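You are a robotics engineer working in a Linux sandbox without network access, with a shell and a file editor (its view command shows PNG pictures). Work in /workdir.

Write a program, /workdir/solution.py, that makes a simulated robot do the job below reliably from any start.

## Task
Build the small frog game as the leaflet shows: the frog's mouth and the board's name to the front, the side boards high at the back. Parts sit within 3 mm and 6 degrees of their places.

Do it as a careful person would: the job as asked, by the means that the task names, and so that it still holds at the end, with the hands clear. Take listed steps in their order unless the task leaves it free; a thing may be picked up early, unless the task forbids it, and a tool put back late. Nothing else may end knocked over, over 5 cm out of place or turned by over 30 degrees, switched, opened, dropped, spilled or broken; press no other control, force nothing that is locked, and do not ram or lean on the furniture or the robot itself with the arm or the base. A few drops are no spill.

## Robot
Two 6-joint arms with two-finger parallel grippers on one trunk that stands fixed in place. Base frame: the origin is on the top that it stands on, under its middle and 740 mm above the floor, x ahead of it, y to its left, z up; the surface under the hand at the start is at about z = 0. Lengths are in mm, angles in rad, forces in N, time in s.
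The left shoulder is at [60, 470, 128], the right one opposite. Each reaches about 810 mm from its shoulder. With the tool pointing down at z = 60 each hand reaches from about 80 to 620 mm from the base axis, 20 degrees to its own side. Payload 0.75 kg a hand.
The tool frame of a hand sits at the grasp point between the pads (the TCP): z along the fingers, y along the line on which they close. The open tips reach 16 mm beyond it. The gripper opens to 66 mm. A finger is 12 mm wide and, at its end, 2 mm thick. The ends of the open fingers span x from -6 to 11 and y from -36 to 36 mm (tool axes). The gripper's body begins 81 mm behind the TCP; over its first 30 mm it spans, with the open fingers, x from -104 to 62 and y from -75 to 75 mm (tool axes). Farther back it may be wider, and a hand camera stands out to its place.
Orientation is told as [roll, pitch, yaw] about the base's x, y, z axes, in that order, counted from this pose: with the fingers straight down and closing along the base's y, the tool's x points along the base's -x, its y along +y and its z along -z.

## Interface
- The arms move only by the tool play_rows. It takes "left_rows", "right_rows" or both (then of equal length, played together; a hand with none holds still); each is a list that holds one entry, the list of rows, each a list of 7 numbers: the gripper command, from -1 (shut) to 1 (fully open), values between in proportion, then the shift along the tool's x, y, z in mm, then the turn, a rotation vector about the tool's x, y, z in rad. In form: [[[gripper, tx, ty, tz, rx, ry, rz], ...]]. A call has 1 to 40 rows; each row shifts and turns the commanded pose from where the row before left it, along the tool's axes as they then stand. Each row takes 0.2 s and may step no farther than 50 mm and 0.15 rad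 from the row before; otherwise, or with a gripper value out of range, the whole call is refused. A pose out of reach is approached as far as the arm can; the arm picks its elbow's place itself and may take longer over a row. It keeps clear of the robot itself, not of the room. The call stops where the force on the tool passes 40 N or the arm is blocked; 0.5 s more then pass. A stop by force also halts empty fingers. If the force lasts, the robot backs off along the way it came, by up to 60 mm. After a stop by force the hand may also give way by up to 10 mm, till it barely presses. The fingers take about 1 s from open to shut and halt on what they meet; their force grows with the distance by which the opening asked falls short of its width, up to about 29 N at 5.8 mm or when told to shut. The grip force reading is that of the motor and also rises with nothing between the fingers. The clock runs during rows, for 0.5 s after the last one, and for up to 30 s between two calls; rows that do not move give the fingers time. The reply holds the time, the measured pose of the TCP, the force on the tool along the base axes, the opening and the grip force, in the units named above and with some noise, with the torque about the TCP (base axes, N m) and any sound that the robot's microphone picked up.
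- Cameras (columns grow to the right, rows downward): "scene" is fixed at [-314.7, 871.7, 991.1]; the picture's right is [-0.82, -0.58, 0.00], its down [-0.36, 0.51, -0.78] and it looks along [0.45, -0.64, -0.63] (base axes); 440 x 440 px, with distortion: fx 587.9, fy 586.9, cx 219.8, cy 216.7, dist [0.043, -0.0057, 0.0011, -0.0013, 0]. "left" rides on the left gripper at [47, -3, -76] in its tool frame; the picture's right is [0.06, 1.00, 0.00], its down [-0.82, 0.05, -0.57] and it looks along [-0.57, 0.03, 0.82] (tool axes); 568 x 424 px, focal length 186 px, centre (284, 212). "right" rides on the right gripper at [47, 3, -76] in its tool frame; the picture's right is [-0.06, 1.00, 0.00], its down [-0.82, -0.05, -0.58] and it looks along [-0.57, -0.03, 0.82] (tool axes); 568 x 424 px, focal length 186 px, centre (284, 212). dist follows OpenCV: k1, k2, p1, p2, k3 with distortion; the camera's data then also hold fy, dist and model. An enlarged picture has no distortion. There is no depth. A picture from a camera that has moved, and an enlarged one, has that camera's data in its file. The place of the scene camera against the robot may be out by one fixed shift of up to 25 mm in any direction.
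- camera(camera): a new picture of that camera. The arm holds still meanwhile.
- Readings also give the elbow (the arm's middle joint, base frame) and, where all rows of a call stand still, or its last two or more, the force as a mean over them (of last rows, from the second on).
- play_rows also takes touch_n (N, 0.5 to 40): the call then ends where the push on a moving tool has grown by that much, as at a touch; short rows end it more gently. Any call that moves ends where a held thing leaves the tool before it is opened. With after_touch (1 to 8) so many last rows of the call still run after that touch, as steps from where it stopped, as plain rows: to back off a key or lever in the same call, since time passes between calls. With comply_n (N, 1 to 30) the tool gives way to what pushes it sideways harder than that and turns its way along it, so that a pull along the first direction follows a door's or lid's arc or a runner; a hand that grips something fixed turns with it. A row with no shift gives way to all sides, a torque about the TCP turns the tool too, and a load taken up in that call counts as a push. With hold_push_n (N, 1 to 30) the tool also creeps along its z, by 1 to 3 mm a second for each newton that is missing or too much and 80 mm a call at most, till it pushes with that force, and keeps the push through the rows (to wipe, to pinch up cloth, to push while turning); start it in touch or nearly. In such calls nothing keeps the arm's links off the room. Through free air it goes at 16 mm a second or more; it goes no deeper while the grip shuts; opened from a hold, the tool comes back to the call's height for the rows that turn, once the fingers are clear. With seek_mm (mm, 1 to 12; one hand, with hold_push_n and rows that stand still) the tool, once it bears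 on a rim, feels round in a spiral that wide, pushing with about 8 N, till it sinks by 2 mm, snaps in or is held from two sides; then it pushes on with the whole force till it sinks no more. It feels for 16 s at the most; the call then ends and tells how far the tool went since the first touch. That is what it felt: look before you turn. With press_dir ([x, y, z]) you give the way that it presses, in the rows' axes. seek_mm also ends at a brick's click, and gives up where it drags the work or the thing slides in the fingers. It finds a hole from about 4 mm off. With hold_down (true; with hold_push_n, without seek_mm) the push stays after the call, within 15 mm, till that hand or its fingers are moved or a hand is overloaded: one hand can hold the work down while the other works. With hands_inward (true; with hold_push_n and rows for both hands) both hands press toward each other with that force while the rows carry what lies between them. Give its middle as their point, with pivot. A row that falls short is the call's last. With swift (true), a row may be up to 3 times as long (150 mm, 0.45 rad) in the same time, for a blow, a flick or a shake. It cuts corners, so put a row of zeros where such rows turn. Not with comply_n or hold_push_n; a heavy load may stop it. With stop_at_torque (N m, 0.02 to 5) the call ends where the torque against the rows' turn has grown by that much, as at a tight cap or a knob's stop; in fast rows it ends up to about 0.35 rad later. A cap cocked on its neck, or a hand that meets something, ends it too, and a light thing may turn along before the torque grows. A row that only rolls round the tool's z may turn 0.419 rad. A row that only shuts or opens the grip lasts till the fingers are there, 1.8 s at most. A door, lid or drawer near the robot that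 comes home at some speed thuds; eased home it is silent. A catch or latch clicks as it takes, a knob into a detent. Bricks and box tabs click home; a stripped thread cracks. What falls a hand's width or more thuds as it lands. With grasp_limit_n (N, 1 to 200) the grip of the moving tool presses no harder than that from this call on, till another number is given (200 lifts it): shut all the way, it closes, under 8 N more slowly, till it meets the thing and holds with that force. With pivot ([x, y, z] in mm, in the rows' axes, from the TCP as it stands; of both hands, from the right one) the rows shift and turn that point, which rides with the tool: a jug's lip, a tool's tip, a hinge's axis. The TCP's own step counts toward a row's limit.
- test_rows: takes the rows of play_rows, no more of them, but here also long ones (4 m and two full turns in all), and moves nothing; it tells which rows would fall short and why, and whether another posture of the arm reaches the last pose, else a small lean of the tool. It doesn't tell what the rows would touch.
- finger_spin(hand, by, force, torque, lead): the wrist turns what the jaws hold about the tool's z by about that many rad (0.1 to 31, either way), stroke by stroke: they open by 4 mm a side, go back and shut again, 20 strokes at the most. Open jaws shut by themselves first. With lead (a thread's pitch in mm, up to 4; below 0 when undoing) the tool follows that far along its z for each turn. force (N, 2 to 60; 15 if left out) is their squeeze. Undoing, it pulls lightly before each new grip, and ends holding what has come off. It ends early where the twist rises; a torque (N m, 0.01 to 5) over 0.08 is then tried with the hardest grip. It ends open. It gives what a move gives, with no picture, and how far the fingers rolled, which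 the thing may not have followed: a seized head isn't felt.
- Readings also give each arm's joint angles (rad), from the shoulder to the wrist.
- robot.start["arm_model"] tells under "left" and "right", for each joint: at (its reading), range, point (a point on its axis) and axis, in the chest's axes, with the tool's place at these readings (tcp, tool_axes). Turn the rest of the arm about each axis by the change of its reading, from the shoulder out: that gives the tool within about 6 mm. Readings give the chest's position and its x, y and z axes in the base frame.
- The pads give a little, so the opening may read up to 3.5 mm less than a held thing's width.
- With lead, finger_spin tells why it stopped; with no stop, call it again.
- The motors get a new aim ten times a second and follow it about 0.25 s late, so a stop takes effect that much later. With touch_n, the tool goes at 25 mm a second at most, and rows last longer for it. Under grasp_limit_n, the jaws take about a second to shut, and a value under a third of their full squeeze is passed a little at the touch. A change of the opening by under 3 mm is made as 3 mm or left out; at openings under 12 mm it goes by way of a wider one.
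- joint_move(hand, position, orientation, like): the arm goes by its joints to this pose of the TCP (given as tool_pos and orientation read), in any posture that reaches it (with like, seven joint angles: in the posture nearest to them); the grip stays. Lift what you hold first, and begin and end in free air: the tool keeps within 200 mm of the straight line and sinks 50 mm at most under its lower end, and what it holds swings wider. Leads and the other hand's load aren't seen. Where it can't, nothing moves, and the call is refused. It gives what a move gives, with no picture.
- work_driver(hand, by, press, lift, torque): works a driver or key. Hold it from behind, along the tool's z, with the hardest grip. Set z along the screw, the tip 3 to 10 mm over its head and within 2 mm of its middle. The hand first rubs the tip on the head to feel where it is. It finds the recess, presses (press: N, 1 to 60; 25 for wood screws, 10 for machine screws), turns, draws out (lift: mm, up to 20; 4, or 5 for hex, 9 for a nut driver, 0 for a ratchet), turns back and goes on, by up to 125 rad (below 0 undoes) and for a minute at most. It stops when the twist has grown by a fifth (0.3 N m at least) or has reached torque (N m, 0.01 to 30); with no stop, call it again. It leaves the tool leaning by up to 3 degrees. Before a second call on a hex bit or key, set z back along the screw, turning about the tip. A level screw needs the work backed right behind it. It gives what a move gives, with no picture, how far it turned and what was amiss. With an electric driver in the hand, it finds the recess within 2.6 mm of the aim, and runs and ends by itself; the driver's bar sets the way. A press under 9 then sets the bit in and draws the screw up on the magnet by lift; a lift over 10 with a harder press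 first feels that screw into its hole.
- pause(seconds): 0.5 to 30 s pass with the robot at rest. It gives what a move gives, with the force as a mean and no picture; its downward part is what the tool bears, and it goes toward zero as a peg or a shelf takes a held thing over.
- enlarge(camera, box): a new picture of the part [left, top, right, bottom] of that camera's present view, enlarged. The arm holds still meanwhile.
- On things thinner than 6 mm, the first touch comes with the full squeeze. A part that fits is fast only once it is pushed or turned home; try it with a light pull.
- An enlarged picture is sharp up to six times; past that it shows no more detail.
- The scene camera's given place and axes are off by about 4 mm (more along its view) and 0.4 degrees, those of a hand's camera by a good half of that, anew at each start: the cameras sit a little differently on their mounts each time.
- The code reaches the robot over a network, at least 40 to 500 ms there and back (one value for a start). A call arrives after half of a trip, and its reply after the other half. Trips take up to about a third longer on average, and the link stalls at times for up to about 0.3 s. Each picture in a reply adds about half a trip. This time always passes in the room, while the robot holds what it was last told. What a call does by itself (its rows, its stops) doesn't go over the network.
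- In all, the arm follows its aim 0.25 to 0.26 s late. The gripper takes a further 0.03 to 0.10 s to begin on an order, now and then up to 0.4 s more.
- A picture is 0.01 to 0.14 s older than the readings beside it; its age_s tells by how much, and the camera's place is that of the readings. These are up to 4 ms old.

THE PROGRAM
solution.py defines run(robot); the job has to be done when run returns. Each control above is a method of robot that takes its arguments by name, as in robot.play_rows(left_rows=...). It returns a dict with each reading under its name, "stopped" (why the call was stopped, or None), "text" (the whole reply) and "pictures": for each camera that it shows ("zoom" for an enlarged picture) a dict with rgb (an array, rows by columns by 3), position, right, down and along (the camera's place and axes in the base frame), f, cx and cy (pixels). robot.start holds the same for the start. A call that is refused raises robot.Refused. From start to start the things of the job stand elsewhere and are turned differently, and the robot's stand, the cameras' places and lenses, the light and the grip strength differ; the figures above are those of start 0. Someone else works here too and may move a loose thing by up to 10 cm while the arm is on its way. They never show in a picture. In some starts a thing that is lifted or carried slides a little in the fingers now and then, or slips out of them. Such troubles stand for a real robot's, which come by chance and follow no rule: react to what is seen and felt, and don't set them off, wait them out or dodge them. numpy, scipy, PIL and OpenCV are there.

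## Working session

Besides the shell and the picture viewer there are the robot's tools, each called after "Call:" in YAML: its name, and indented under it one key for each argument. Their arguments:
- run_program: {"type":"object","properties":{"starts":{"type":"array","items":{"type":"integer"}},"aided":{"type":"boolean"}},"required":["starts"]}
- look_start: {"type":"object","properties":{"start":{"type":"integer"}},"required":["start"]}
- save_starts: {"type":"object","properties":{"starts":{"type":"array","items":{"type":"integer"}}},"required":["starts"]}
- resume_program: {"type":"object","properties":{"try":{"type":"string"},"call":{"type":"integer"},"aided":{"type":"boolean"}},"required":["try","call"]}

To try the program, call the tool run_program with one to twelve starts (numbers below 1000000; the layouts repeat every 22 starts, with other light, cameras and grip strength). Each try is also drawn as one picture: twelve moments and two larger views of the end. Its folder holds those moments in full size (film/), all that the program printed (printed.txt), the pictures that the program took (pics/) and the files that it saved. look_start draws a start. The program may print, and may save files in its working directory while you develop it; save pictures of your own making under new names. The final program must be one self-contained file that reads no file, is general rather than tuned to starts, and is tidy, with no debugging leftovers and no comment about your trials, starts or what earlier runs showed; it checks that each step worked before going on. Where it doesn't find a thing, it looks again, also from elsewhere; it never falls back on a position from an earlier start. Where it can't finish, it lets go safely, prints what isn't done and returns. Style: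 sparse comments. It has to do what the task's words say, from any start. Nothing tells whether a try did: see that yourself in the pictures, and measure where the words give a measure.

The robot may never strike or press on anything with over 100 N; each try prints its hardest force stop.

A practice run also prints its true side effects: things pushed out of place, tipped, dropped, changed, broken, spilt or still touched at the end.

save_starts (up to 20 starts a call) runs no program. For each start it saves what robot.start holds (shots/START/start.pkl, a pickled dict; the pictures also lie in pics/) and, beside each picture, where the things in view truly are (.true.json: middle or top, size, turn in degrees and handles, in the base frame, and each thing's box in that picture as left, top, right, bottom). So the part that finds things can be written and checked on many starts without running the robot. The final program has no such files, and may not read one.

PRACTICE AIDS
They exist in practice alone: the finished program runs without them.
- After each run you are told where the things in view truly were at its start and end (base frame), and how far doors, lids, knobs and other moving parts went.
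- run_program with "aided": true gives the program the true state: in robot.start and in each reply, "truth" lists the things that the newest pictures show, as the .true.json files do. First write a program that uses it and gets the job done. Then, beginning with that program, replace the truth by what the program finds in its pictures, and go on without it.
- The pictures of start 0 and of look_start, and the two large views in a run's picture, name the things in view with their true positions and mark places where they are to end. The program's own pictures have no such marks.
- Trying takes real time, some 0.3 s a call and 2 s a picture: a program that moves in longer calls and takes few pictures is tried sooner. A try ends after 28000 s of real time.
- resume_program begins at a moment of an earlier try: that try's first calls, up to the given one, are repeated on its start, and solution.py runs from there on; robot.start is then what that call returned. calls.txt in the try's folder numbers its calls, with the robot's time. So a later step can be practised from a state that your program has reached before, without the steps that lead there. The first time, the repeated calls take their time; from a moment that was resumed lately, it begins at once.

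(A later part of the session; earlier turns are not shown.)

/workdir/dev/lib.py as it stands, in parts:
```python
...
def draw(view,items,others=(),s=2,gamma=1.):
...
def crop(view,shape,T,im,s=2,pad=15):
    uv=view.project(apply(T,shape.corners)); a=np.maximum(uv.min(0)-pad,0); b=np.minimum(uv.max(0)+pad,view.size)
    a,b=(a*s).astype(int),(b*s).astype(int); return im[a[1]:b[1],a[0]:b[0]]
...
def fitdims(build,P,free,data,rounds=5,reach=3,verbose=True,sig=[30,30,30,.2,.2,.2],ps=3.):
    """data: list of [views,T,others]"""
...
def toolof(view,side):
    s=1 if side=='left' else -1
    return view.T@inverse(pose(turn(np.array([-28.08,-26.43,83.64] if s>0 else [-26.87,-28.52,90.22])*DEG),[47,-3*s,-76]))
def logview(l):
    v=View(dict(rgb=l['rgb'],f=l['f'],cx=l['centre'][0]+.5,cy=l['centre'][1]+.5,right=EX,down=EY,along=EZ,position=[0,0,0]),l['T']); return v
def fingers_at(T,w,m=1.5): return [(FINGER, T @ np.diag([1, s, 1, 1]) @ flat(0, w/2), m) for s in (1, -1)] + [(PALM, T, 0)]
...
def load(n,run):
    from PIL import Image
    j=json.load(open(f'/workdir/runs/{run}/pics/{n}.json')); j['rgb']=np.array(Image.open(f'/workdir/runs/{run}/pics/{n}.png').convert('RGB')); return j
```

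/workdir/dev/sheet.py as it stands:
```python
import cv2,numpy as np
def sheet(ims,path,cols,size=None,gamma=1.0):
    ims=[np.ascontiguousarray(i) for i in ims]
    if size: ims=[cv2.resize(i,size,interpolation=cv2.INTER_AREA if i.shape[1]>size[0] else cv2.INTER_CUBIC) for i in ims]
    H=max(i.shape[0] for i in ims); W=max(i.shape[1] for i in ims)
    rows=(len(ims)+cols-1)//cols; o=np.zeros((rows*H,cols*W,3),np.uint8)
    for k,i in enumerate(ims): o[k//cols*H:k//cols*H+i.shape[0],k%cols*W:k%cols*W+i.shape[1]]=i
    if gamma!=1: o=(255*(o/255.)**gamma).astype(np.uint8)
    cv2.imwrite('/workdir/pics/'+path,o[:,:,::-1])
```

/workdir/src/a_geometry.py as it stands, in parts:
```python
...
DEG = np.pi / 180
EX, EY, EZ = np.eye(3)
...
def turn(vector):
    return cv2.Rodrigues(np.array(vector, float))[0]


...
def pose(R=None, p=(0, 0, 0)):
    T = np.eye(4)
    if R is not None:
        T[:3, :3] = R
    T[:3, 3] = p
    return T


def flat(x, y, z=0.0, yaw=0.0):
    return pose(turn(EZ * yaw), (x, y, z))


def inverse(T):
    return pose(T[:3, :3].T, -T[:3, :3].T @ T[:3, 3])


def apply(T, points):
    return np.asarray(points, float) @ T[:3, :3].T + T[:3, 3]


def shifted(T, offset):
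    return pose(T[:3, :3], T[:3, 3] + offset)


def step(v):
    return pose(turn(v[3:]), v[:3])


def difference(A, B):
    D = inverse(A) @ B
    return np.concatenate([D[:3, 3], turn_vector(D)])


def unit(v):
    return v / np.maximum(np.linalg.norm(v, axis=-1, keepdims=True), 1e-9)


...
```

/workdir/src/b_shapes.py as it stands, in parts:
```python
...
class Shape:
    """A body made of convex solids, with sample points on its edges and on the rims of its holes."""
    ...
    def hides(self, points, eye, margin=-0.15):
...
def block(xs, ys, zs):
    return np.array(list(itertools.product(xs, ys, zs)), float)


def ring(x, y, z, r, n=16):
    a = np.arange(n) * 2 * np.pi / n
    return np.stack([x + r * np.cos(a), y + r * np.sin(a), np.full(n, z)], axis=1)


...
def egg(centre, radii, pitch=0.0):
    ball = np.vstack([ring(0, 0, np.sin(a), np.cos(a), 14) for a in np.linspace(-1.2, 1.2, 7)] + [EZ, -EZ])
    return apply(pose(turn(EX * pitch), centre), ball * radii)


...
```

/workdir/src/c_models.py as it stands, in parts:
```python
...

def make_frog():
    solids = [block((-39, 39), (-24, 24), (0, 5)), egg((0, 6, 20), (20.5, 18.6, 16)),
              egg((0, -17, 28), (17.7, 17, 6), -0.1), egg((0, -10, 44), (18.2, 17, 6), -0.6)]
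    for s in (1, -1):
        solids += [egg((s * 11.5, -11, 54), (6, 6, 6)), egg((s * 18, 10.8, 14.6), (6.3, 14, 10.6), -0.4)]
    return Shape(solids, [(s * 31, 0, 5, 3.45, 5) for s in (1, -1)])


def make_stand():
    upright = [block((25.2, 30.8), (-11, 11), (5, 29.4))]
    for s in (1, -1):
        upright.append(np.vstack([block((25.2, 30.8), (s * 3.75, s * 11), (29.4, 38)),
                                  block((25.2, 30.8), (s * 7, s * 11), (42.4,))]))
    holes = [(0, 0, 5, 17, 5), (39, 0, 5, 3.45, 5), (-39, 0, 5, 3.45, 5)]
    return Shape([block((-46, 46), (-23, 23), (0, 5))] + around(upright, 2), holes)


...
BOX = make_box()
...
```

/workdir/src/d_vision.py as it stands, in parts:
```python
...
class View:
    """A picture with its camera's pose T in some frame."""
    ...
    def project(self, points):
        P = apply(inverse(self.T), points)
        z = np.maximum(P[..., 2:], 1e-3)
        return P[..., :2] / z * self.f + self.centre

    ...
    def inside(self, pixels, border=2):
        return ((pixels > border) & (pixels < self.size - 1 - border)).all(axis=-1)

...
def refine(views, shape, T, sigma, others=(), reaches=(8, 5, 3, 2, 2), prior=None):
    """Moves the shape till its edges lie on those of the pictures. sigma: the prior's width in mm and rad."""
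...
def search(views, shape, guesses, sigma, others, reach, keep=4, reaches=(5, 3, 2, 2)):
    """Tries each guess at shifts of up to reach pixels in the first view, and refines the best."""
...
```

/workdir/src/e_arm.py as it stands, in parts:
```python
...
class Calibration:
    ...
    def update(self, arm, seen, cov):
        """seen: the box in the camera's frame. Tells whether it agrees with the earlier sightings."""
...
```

View /workdir/pics/a.png

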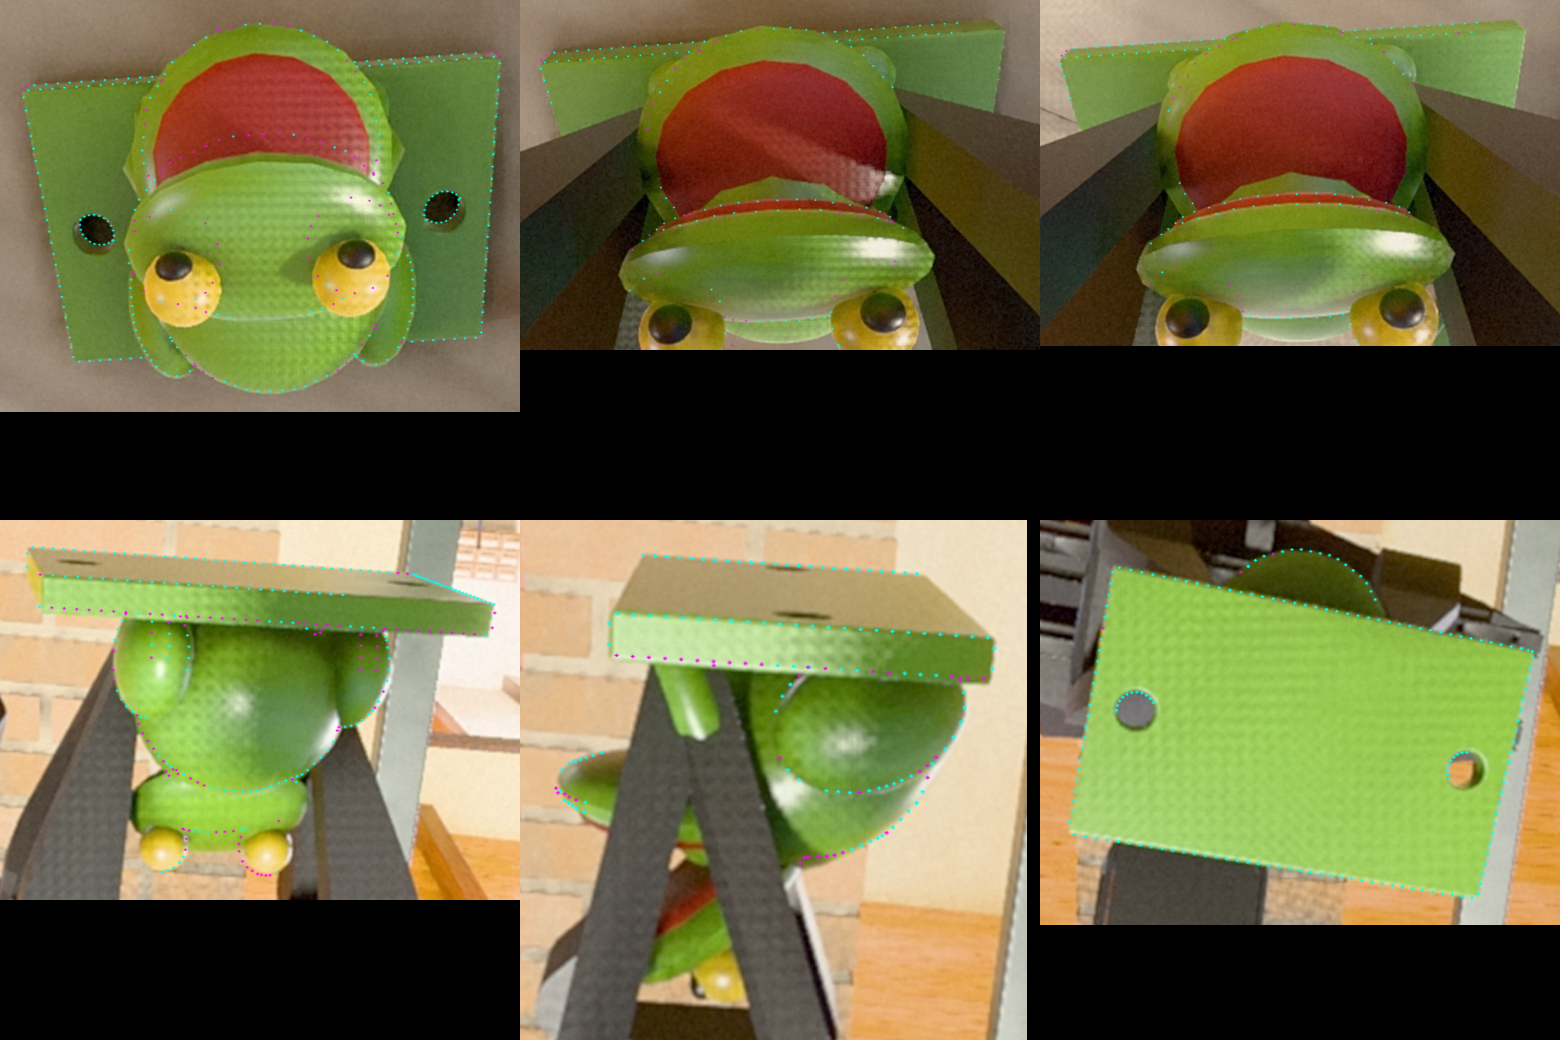

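```bash
cd /workdir && cat >> dev/lib.py <<'EOF'
ALL=pickle.load(open('/workdir/dev/truth.pkl','rb'))
def trs(s,n): return [flat(*t['centre'][:2],t['foot_top_z'][0],t['yaw']*DEG)@flat(0,5 if 'iron frog' in t['name'] else 0) for t in ALL[s] if n in t['name']]
def fitsheet(data,S,name='a.png',cols=3,size=500,gamma=.7):
    ims=[crop(d[0][0],S,d[1],draw(d[0][0],[(S,d[1])],d[2],gamma=gamma)) for d in data]
    sheet([cv2.resize(i,None,fx=min(size/i.shape[1],size*.75/i.shape[0]),fy=min(size/i.shape[1],size*.75/i.shape[0]),interpolation=cv2.INTER_AREA) for i in ims],name,cols)
EOF
cat > /tmp/g.py <<'EOF'
import sys; sys.path.insert(0,'dev')
from lib import *
LOG=pickle.load(open('runs/008_start0/log.pkl','rb'))
V=pickle.load(open('runs/005_start6/views.pkl','rb'))
def egg(centre, radii, pitch=0.0):
    ball = np.vstack([ring(0, 0, np.sin(a), np.cos(a), 16) for a in np.linspace(-1.2, 1.2, 7)] + [EZ, -EZ])
    return apply(pose(turn(EX * pitch), centre), ball * radii)
def frog(p):
    sol=[block((-39,39),(-p['W'],p['W']),(0,p['t']))]
    for n in ('b','j','h'): sol.append(egg([0,p[n+'y'],p[n+'z']],[p[n+'a'],p[n+'b'],p[n+'c']],p[n+'p']*.05))
    sol.append(np.vstack([ring(0,0,z,1,20)*[p['ta'],p['tb'],1] for z in (0,-.2)])+[0,p['ty'],p['tz']])
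    for k in (1,-1):
        sol.append(egg([k*p['ex'],p['ey'],p['ez']],[p['er']]*3)); sol.append(egg([k*p['lx'],p['ly'],p['lz']],[p['la'],p['lb'],p['lc']],p['lp']*.05))
    return Shape(sol,[(k*p['x'],0,p['t'],p['r'],p['t']) for k in (1,-1)])
P=dict(W=24,t=6,x=31,r=3.45,by=4,bz=22,ba=20,bb=20,bc=17,bp=-3,jy=-17,jz=30,ja=18,jb=17,jc=5,jp=0,hy=-9,hz=46,ha=18,hb=17,hc=6,hp=-12,ex=11.4,ey=-11,ez=55,er=6,lx=18,ly=11,lz=14.3,la=6.7,lb=14,lc=10,lp=-8,ta=14.6,tb=13,ty=-16,tz=34)
S=frog(P); data=[]
for i in (8,9,10,11,12,13):
    l=LOG[i]; v=logview(l); T=l['fit']@flat(0,5); oth=fingers_at(l['tool'],l['width'],2)+(fingers_at(l['other'],l['ow'],2)[:2] if 'other' in l else [])
    f=search([v],S,[T@step([0,0,0,a,0,b]) for a in (-.08,0,.08) for b in (-.05,0,.05)],[10,10,10,.1,.1,.1],oth,50,8,(8,6,4,3,2)); print(i,f.share,f.count,difference(T,f.T)); data.append([[v],f.T,oth])
for t,z,r in V:
    if 'frog' in t:
        v=View(z); T=trs(6,'iron frog')[0]
        f=search([v],S,[shifted(T,[0,0,c])@step([0,0,0,0,0,b]) for c in (-10,0,10) for b in (-.1,-.05,0,.05,.1)],[20,20,20,.1,.1,.1],[],110,8,(12,8,6,4,3,2)); print(f.share,f.count,difference(T,f.T)); data.append([[v],f.T,[]])
free=[k for k in P if k not in('W','x','r')]
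S=fitdims(frog,P,free,data,5,7,ps=1.5); S=fitdims(frog,P,free,data,5,4,ps=1.5); S=fitdims(frog,P,free,data,4,3,ps=1.5)
fitsheet([data[i] for i in (0,1,3,4,6,7,8,9)],S,cols=4,size=420)
EOF
python /tmp/g.py
```

```text
8 0.71966165 364 [-0.39  2.68 -0.21  0.01  0.    0.04]
9 0.5118268 170 [-2.09  7.92  3.63  0.07  0.01  0.02]
10 0.49199128 159 [-2.39  8.28  4.21  0.06  0.03  0.01]
11 0.7431162 233 [-0.79 10.44  2.05 -0.01  0.01  0.03]
12 0.8923077 130 [ 0.41  9.3   0.57 -0.01  0.01 -0.01]
13 0.9818182 165 [-0.68  9.31  3.02  0.01  0.01  0.  ]
0.65919226 316 [-2.69  1.29 -2.43  0.04  0.01  0.01]
0.6766777 425 [-6.28 -0.88  2.9   0.03  0.04  0.03]
0.57882315 337 [-4.6  -1.41 -0.05 -0.03 -0.    0.01]
0.6658119 397 [-6.15 -0.3   2.74  0.03  0.02  0.02]
share [0.58 0.7  0.98] t=5.80(0.04) by=2.96(0.13) bz=23.14(0.14) ba=20.14(0.05) bb=23.60(0.20) bc=16.90(0.10) bp=-8.94(0.21) jy=-17.24(0.11) jz=29.98(0.15) ja=18.10(0.04) jb=16.17(0.11) jc=4.80(0.30) jp=0.50(0.23) hy=-8.26(0.11) hz=46.47(0.13) ha=18.20(0.06) hb=16.60(0.08) hc=5.22(0.08) hp=-11.52(0.09) ex=11.77(0.04) ey=-9.86(0.13) ez=53.83(0.13) er=6.12(0.03) lx=18.10(0.05) ly=11.06(0.06) lz=14.55(0.09) la=6.58(0.07) lb=13.79(0.09) lc=10.10(0.10) lp=-6.23(0.31) ta=15.30(0.04) tb=13.44(0.09) ty=-16.38(0.11) tz=34.89(0.13)
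share [0.64 0.76 0.99] t=5.80(0.05) by=2.69(0.15) bz=23.07(0.17) ba=20.18(0.05) bb=24.01(0.22) bc=17.32(0.13) bp=-9.37(0.20) jy=-17.39(0.13) jz=29.72(0.16) ja=18.37(0.04) jb=15.95(0.12) jc=4.98(0.32) jp=-0.20(0.25) hy=-8.59(0.12) hz=46.94(0.13) ha=18.75(0.06) hb=15.49(0.10) hc=4.69(0.10) hp=-10.39(0.11) ex=11.66(0.05) ey=-10.20(0.14) ez=53.40(0.15) er=6.23(0.04) lx=18.07(0.06) ly=11.03(0.06) lz=14.39(0.10) la=6.52(0.07) lb=13.81(0.09) lc=10.28(0.11) lp=-6.27(0.34) ta=15.58(0.03) tb=14.13(0.10) ty=-16.16(0.11) tz=34.32(0.13)
share [0.66 0.77 0.98] t=5.78(0.05) by=2.52(0.16) bz=23.19(0.18) ba=20.22(0.05) bb=24.10(0.22) bc=17.27(0.13) bp=-9.40(0.20) jy=-17.31(0.13) jz=29.75(0.17) ja=18.48(0.05) jb=16.25(0.13) jc=5.03(0.33) jp=-0.29(0.26) hy=-8.49(0.12) hz=46.49(0.13) ha=19.02(0.05) hb=15.11(0.09) hc=4.13(0.10) hp=-9.68(0.11) ex=11.71(0.05) ey=-10.23(0.15) ez=52.66(0.16) er=6.29(0.04) lx=18.08(0.06) ly=11.02(0.06) lz=14.31(0.11) la=6.52(0.08) lb=13.73(0.10) lc=10.41(0.11) lp=-6.41(0.38) ta=15.62(0.04) tb=14.31(0.10) ty=-16.19(0.12) tz=34.17(0.14)
```

View /workdir/pics/a.png

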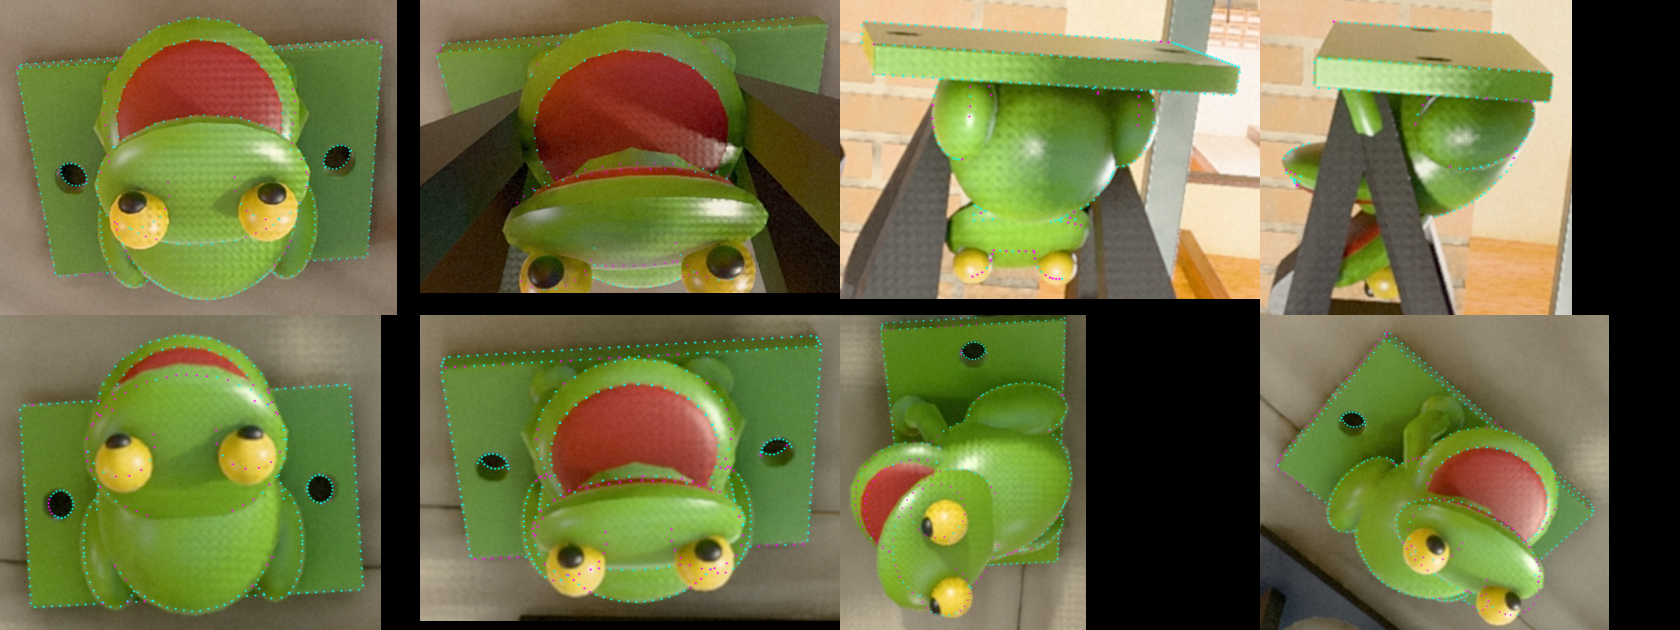

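```bash
cd /workdir && python - <<'EOF'
s=open('/tmp/g.py').read()
s=s[:s.index("free=[")]
s=s.replace("P=dict(W=24,t=6,x=31,r=3.45,by=4,bz=22,ba=20,bb=20,bc=17,bp=-3,jy=-17,jz=30,ja=18,jb=17,jc=5,jp=0,hy=-9,hz=46,ha=18,hb=17,hc=6,hp=-12,ex=11.4,ey=-11,ez=55,er=6,lx=18,ly=11,lz=14.3,la=6.7,lb=14,lc=10,lp=-8,ta=14.6,tb=13,ty=-16,tz=34)",
"P=dict(W=24,t=5.8,x=31,r=3.45,by=2.5,bz=23.1,ba=20.2,bb=24.1,bc=17.3,bp=-9.4,jy=-17.2,jz=30,ja=18.1,jb=16.2,jc=5,jp=0,hy=-9,hz=46,ha=18,hb=17,hc=6,hp=-12,ex=11.4,ey=-11,ez=55,er=5.2,lx=18.1,ly=11,lz=14.3,la=6.5,lb=13.8,lc=10.3,lp=-6.3,ta=15.2,tb=13.5,ty=-16.3,tz=34.6)")
s+='''
import copy
from scipy.optimize import least_squares
# eyes by colour
for d in data: d[1]=refine(d[0],frog({**P,'ez':10,'ey':0,'hz':22,'hy':0,'hb':5,'ha':5}),d[1],[30,30,30,.2,.2,.2],d[2],(3,2)).T
obs=[]
for k in (0,3,6,7,8,9):
    v=data[k][0][0]; hsv=cv2.cvtColor(v.rgb,cv2.COLOR_RGB2HSV); m=((hsv[...,0]>12)&(hsv[...,0]<28)&(hsv[...,1]>120)&(hsv[...,2]>90)).astype(np.uint8)
    m=cv2.morphologyEx(m,cv2.MORPH_OPEN,np.ones((3,3)))
    for s in (1,-1):
        c=v.project(apply(data[k][1],[s*11.4,-11,55])); r=6*v.f/np.linalg.norm(apply(data[k][1],[s*11.4,-11,55])-v.T[:3,3])
        mm=m.copy(); yy,xx=np.mgrid[:m.shape[0],:m.shape[1]]; mm[np.hypot(xx-c[0],yy-c[1])>1.7*r]=0
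        pts=np.argwhere(mm)[:,::-1].astype(np.float32)
        if len(pts)>50: (x,y),rr=cv2.minEnclosingCircle(pts); obs.append((v,data[k][1],s,np.array([x,y]),rr/r*6))
f=least_squares(lambda p:np.concatenate([v.project(apply(T,[s*p[0],p[1],p[2]]))-uv for v,T,s,uv,r in obs]),[11,-11,55],loss='soft_l1'); print(f.x,np.round([o[4] for o in obs],1),f.fun)
P.update(ex=f.x[0],ey=f.x[1],ez=f.x[2],er=5.1)
best=None
for hy,hz,hb,hc,hp in ((-11,44,18,7,-10),(-13,45,18,6,-11),(-12,44,17,7,-12),(-10,43,19,6,-12),(-12,46,16,7,-9)):
    Q={**P,'hy':hy,'hz':hz,'hb':hb,'hc':hc,'hp':hp}; dd=[list(d) for d in data]; fr=['hy','hz','hb','hc','hp','ha']
    fitdims(frog,Q,fr,dd,4,7,False,ps=1.5); S=fitdims(frog,Q,fr,dd,3,3,ps=1.5); sc=np.mean([refine(d[0],S,d[1],[30,30,30,.2,.2,.2],d[2],(2,)).share for d in dd]); print(sc)
    if best is None or sc>best[0]: best=(sc,Q,dd)
_,P,data=best
S=fitdims(frog,P,[k for k in P if k not in('W','x','r')],data,4,3,ps=1)
fitsheet([data[i] for i in (0,1,3,4,6,7,8,9)],S,cols=4,size=420)
'''
open('/tmp/g2.py','w').write(s)
EOF
python /tmp/g2.py | tail -16
```

```text
0.761054 333 [-2.67  1.25 -1.99  0.05  0.01  0.01]
0.65223974 438 [-6.26 -1.23  3.24 -0.    0.02  0.02]
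0.61878943 329 [-5.22 -1.31  1.61  0.04  0.    0.01]
0.6705788 400 [-6.22 -0.29  2.85  0.03  0.02  0.02]
[10.97 -5.89 55.46] [5.3 5.3 6.9 7.6 5.1 5.1 5.1 8.9 5.1 5.  4.9 4.6] [-2.37  1.92 -3.67  1.41  3.82 -4.47  2.25 -7.18 -0.17 -1.78 -0.11 -1.53 -0.36  7.21 -3.05 25.05 -2.15 -0.72 -2.27 -1.42 -2.62  1.5   0.9  -1.26]
share [0.46 0.69 0.98] hy=-10.05(0.05) hz=44.00(0.10) hb=19.18(0.11) hc=8.27(0.14) hp=-10.74(0.12) ha=18.37(0.05)
0.7215954
share [0.44 0.69 0.98] hy=-12.25(0.11) hz=44.36(0.13) hb=19.80(0.20) hc=6.92(0.15) hp=-12.46(0.14) ha=17.51(0.05)
0.7185702
share [0.41 0.68 0.98] hy=-11.94(0.10) hz=43.79(0.13) hb=18.35(0.20) hc=8.16(0.09) hp=-14.32(0.12) ha=17.60(0.05)
0.71528184
share [0.42 0.68 0.98] hy=-10.07(0.07) hz=44.38(0.10) hb=19.31(0.15) hc=6.46(0.11) hp=-12.33(0.11) ha=17.83(0.06)
0.7166317
share [0.44 0.69 0.98] hy=-10.96(0.06) hz=45.61(0.10) hb=17.45(0.11) hc=8.06(0.13) hp=-10.34(0.13) ha=18.29(0.06)
0.7108934
share [0.51 0.75 0.99] t=5.73(0.05) by=2.31(0.15) bz=23.33(0.18) ba=20.11(0.05) bb=24.85(0.25) bc=17.25(0.13) bp=-9.95(0.20) jy=-17.46(0.16) jz=30.13(0.22) ja=18.26(0.06) jb=16.20(0.16) jc=5.50(0.31) jp=-0.44(0.33) hy=-10.54(0.12) hz=44.14(0.15) ha=18.49(0.05) hb=19.24(0.11) hc=8.47(0.14) hp=-10.64(0.13) ex=10.99(0.03) ey=-6.49(0.14) ez=55.53(0.12) er=5.06(0.02) lx=18.07(0.06) ly=10.93(0.06) lz=14.42(0.10) la=6.52(0.07) lb=13.88(0.09) lc=10.28(0.11) lp=-6.45(0.34) ta=15.40(0.04) tb=13.81(0.13) ty=-16.78(0.14) tz=34.70(0.13)
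```

View /workdir/pics/a.png

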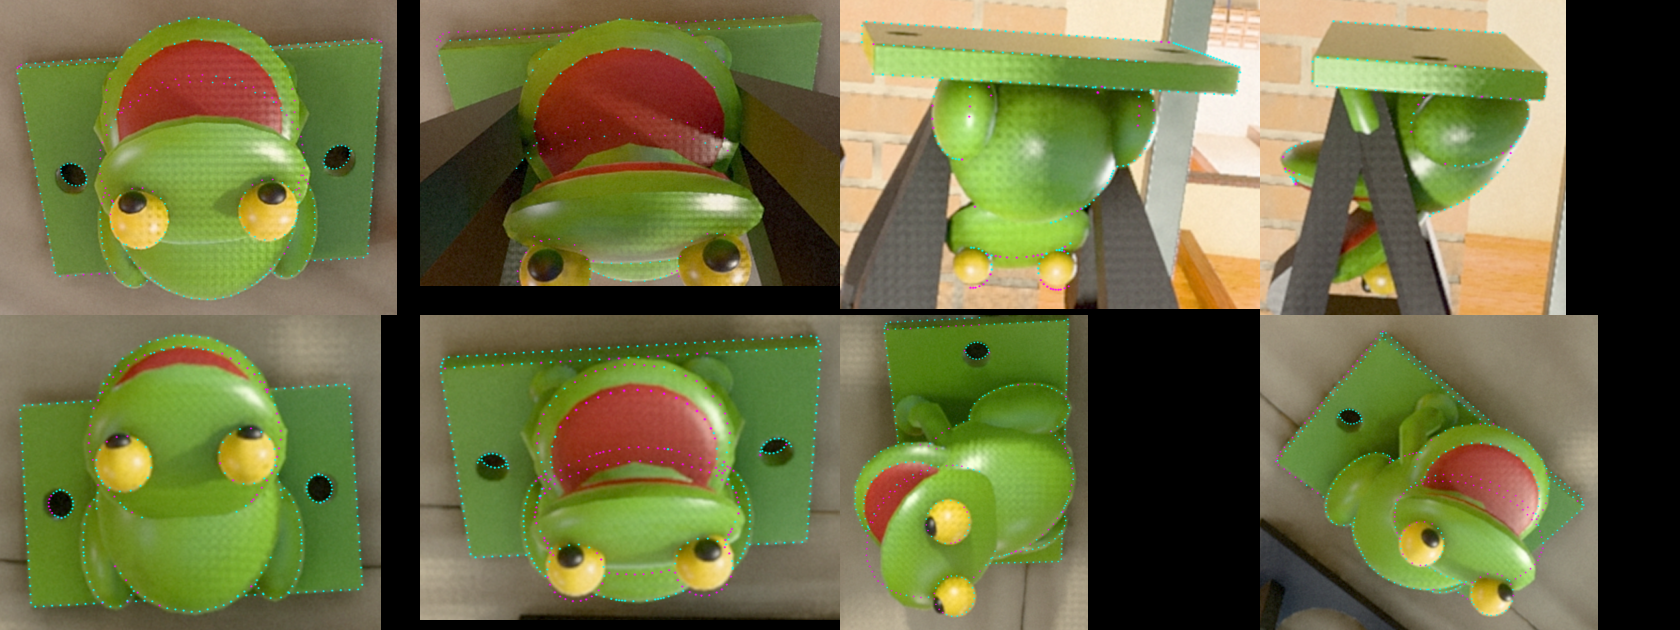

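```bash
cd /workdir && python - <<'EOF'
s=open('/tmp/g2.py').read()
s=s.replace("P.update(ex=f.x[0],ey=f.x[1],ez=f.x[2],er=5.1)","P.update(ex=11,ey=-6.2,ez=55,er=5.05)")
s=s.replace("((-11,44,18,7,-10),(-13,45,18,6,-11),(-12,44,17,7,-12),(-10,43,19,6,-12),(-12,46,16,7,-9))","((-8,46,16,6,-10),(-7,46,17,6,-12),(-8,46,17,6.5,-14),(-9,47,16,6,-12),(-8,45,16,7,-12))")
s=s.replace("hy=-9,hz=46,ha=18,hb=17,hc=6,hp=-12,ex=11.4,ey=-11,ez=55,er=5.2","hy=-8,hz=46,ha=18,hb=16,hc=6,hp=-11,ex=11,ey=-6.2,ez=55,er=5.05")
open('/tmp/g2.py','w').write(s)
EOF
python /tmp/g2.py | tail -11
```

```text
share [0.46 0.71 0.98] hy=-8.23(0.05) hz=45.94(0.09) hb=15.13(0.10) hc=5.86(0.10) hp=-10.19(0.12) ha=18.82(0.05)
0.74302244
share [0.55 0.73 0.98] hy=-7.55(0.05) hz=46.26(0.10) hb=16.12(0.11) hc=4.81(0.07) hp=-11.32(0.10) ha=18.75(0.05)
0.7524144
share [0.49 0.78 0.98] hy=-8.16(0.04) hz=47.23(0.08) hb=18.75(0.09) hc=6.31(0.04) hp=-14.92(0.06) ha=18.98(0.04)
0.77732074
share [0.54 0.75 0.98] hy=-8.68(0.05) hz=48.20(0.09) hb=16.74(0.09) hc=4.48(0.08) hp=-11.90(0.08) ha=18.88(0.04)
0.7629694
share [0.5  0.73 0.98] hy=-7.80(0.05) hz=45.13(0.09) hb=16.21(0.11) hc=6.87(0.06) hp=-12.38(0.09) ha=18.76(0.05)
0.75127554
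share [0.45 0.86 0.99] t=5.75(0.05) by=1.87(0.16) bz=23.79(0.17) ba=20.14(0.05) bb=25.28(0.25) bc=17.21(0.11) bp=-9.81(0.19) jy=-17.91(0.14) jz=30.06(0.17) ja=18.36(0.05) jb=15.88(0.14) jc=5.02(0.31) jp=0.13(0.26) hy=-8.81(0.12) hz=46.97(0.13) ha=19.17(0.04) hb=18.79(0.10) hc=6.39(0.04) hp=-14.58(0.08) ex=11.00(0.03) ey=-6.79(0.14) ez=55.13(0.13) er=5.03(0.02) lx=18.09(0.05) ly=10.84(0.06) lz=14.64(0.11) la=6.48(0.07) lb=13.90(0.09) lc=10.27(0.11) lp=-6.39(0.34) ta=15.51(0.04) tb=13.92(0.11) ty=-16.78(0.12) tz=34.23(0.12)
```

View /workdir/pics/a.png

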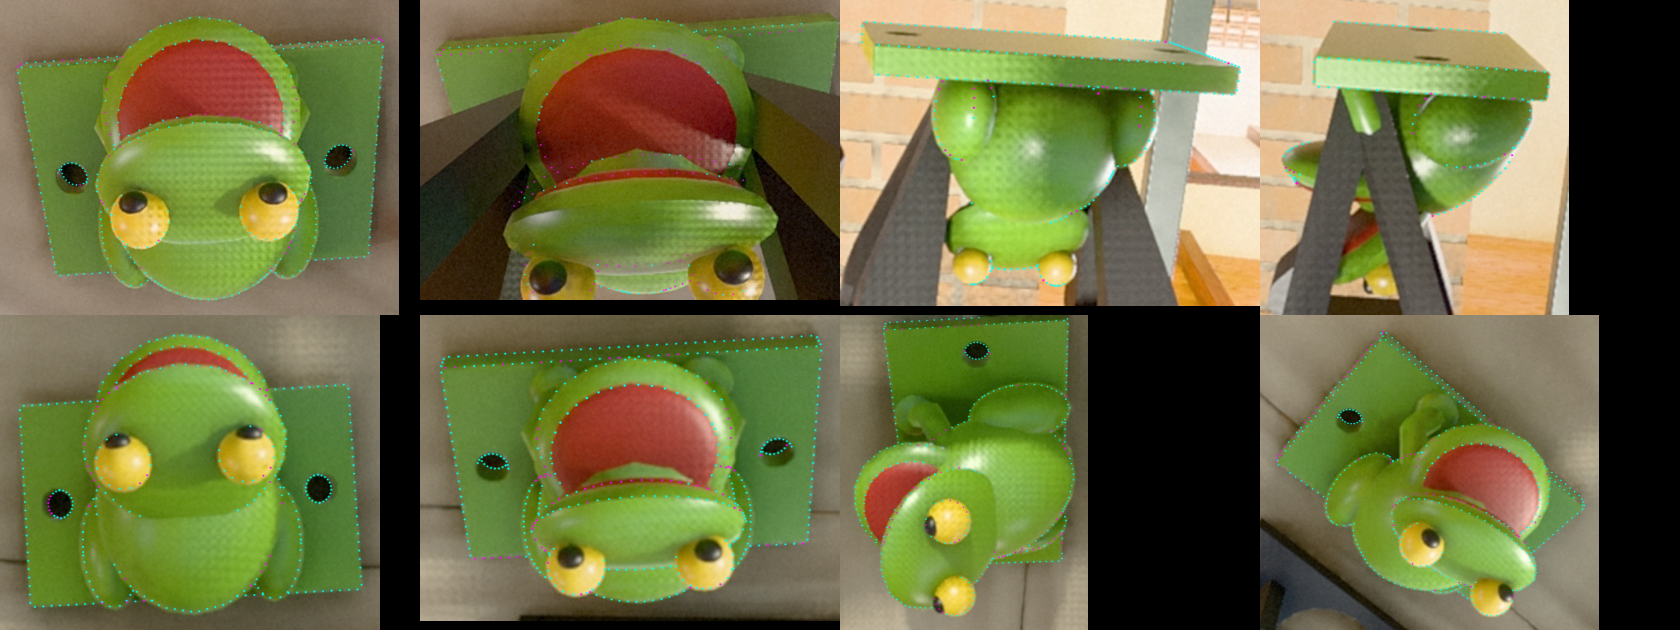

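```bash
cd /workdir && python - <<'EOF'
s=open('src/c_models.py').read()
a=s.index("def make_frog"); b=s.index("def make_stand")
s=s[:a]+'''def make_frog():
    tongue = np.vstack([ring(0, 0, z, 1, 20) for z in (34, 34.2)]) * (15.5, 13.9, 1) + (0, -16.8, 0)
    solids = [block((-39, 39), (-24, 24), (0, 5.8)), egg((0, 2, 23.7), (20.1, 25.2, 17.2), -0.49), tongue,
              egg((0, -17.9, 30), (18.4, 16, 5)), egg((0, -8.8, 47), (19.1, 18.8, 6.4), -0.73)]
    for s in (1, -1):
        solids += [egg((s * 11, -6.8, 55.1), (5, 5, 5)), egg((s * 18.1, 10.8, 14.6), (6.5, 13.9, 10.3), -0.32)]
    return Shape(solids, [(s * 31, 0, 5.8, 3.45, 5.8) for s in (1, -1)])


'''+s[b:]
open('src/c_models.py','w').write(s)
s=open('src/b_shapes.py').read()
s=s.replace("np.cos(a), 14)","np.cos(a), 16)")
open('src/b_shapes.py','w').write(s)
EOF
cat > /tmp/g.py <<'EOF'
import sys; sys.path.insert(0,'dev')
from lib import *
V=pickle.load(open('runs/005_start6/views.pkl','rb'))
ims=[z['rgb'] for t,z,r in V if t in('boxpart','wooden board holder','boards')]
ims.append(pickle.load(open('runs/008_start0/log.pkl','rb'))[41]['rgb'])
sheet(ims,'a.png',4,size=(426,318),gamma=.8)
EOF
python /tmp/g.py
```

```text
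(no output)
```

View /workdir/pics/a.png

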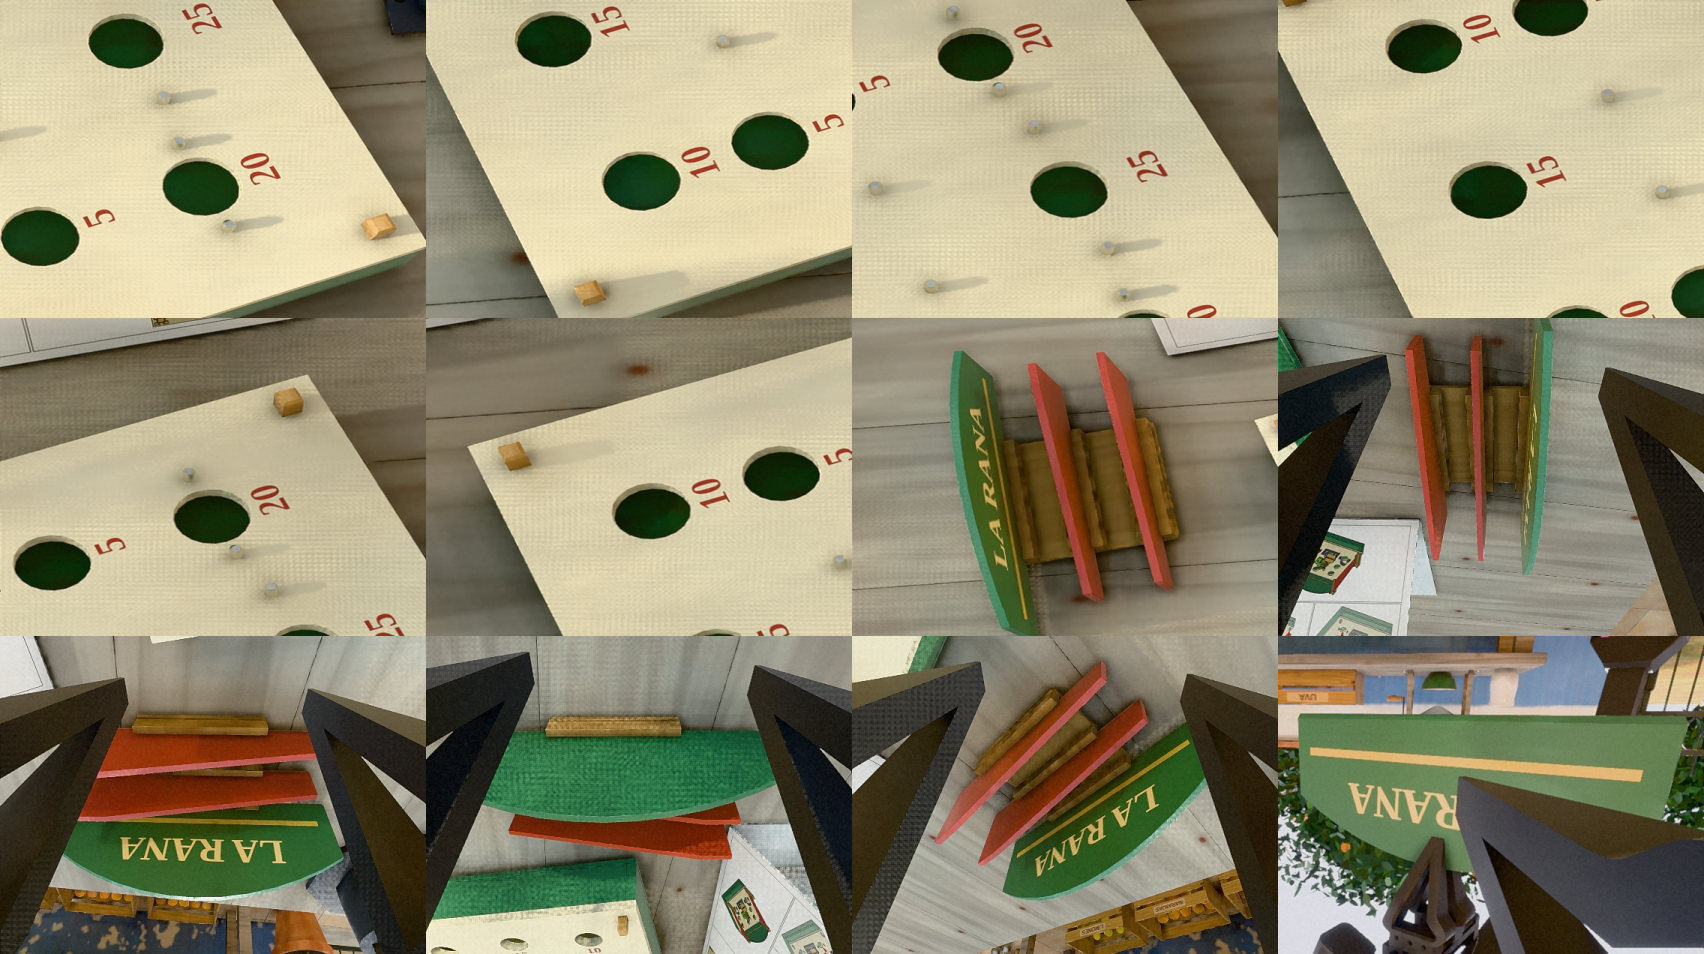

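```bash
cd /workdir && cat > /tmp/g.py <<'EOF'
import sys; sys.path.insert(0,'dev')
from lib import *
exec(open('dev/models.py').read())
V=pickle.load(open('runs/005_start6/views.pkl','rb'))
B=trs(6,'game box')[0]; B[2,3]=70; ims=[]
PINS=[(31,12),(-31,12),(39,-65),(-39,-65),(66,-60),(-66,-60),(118,-60),(-118,-60)]
def pinview(v,T,x,y):
    # billboard through the pin axis
    eye=apply(inverse(T),v.T[:3,3]); d=eye-[x,y,0]; u=unit(np.cross(EZ,d)); el=np.arctan2(d[2],np.hypot(*d[:2]))
    w=unit(np.cross(d,u)); g=np.mgrid[:200,:160].astype(float); P=np.array([x,y,0])+((g[1]-80)/10)[...,None]*u+((140-g[0])/10)[...,None]*w
    uv=v.project(apply(T,P))
    if not v.inside(uv).all(): return None
    im=cv2.remap(v.rgb,uv[...,0].astype(np.float32),uv[...,1].astype(np.float32),cv2.INTER_CUBIC).astype(float); lo,hi=np.percentile(im,[1,99]); im=np.clip((im-lo)/(hi-lo)*255,0,255).astype(np.uint8)
    for z,r in ((0,3),(9,3),(12,1.5)):
        for p in ring(x,y,z,r,16)-[x,y,0]: cv2.circle(im,(int(80+10*p@u),int(140-10*p@w)),1,(255,0,0),-1)
    cv2.putText(im,f'{x},{y} e{el/DEG:.0f} {np.linalg.norm(d)/v.f:.2f}',(2,12),0,.4,(0,0,255)); return (np.linalg.norm(d)/v.f,el,im)
for t,z,r in V:
    if t=='boxpart':
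        v=View(z); f=search([v],BOX,[shifted(B,[0,0,c])@flat(0,0,0,a) for c in (-10,0,10) for a in (-.05,0,.05)],[20,20,20,.1,.1,.1],[],90,8,(12,8,6,4,3,2)); print(round(f.share,2),end=' ')
        ims+=[p for p in (pinview(v,f.T,*q) for q in PINS[:4]) if p]
B0,vs,_,_=pickle.load(open('runs/006_start0/views.pkl','rb')); B=trs(0,'game box')[0]; B[2,3]=70; im2=[]
for sd,pic,zoom,cmd,meas,F in vs:
    v=View(pic); oth=fingers_at(toolof(v,sd),66); f=search([v],BOX,[shifted(B,[0,0,c])@flat(0,0,0,a) for c in (-10,0,10) for a in (-.05,0,.05)],[20,20,20,.1,.1,.1],oth,35,6,(8,6,4,3,2))
    w=View(zoom); T=refine([v,w],BOX,f.T,[20,20,20,.1,.1,.1],oth,(4,3,2)).T
    if f.share>.8: im2+=[p for p in (pinview(w,T,*q) for q in PINS if not any(o.hides(apply(inverse(W)@T,[[*q,5]]),apply(inverse(W),v.T[:3,3]),4)[0] for o,W,_ in oth)) if p]
im2.sort(key=lambda p:p[0]/np.cos(p[1]))
sheet([p[2] for p in ims[:10]+im2[:20]],'a.png',10)
EOF
python /tmp/g.py
```

```text
0.95 0.93 0.99 0.99 0.96 0.96 Traceback (most recent call last):
  File "/tmp/g.py", line 24, in <module>
    w=View(zoom); T=refine([v,w],BOX,f.T,[20,20,20,.1,.1,.1],oth,(4,3,2)).T
  File "/workdir/src/d_vision.py", line 12, in __init__
    self.rgb = np.asarray(picture["rgb"])
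                          ~~~~~~~^^^^^^^
TypeError: 'NoneType' object is not subscriptable
```

```bash
cd /workdir && sed -i 's/w=View(zoom);/w=View(zoom or pic);/' /tmp/g.py && python /tmp/g.py
```

```text
0.95 0.93 0.99 0.99 0.96 0.96 
```

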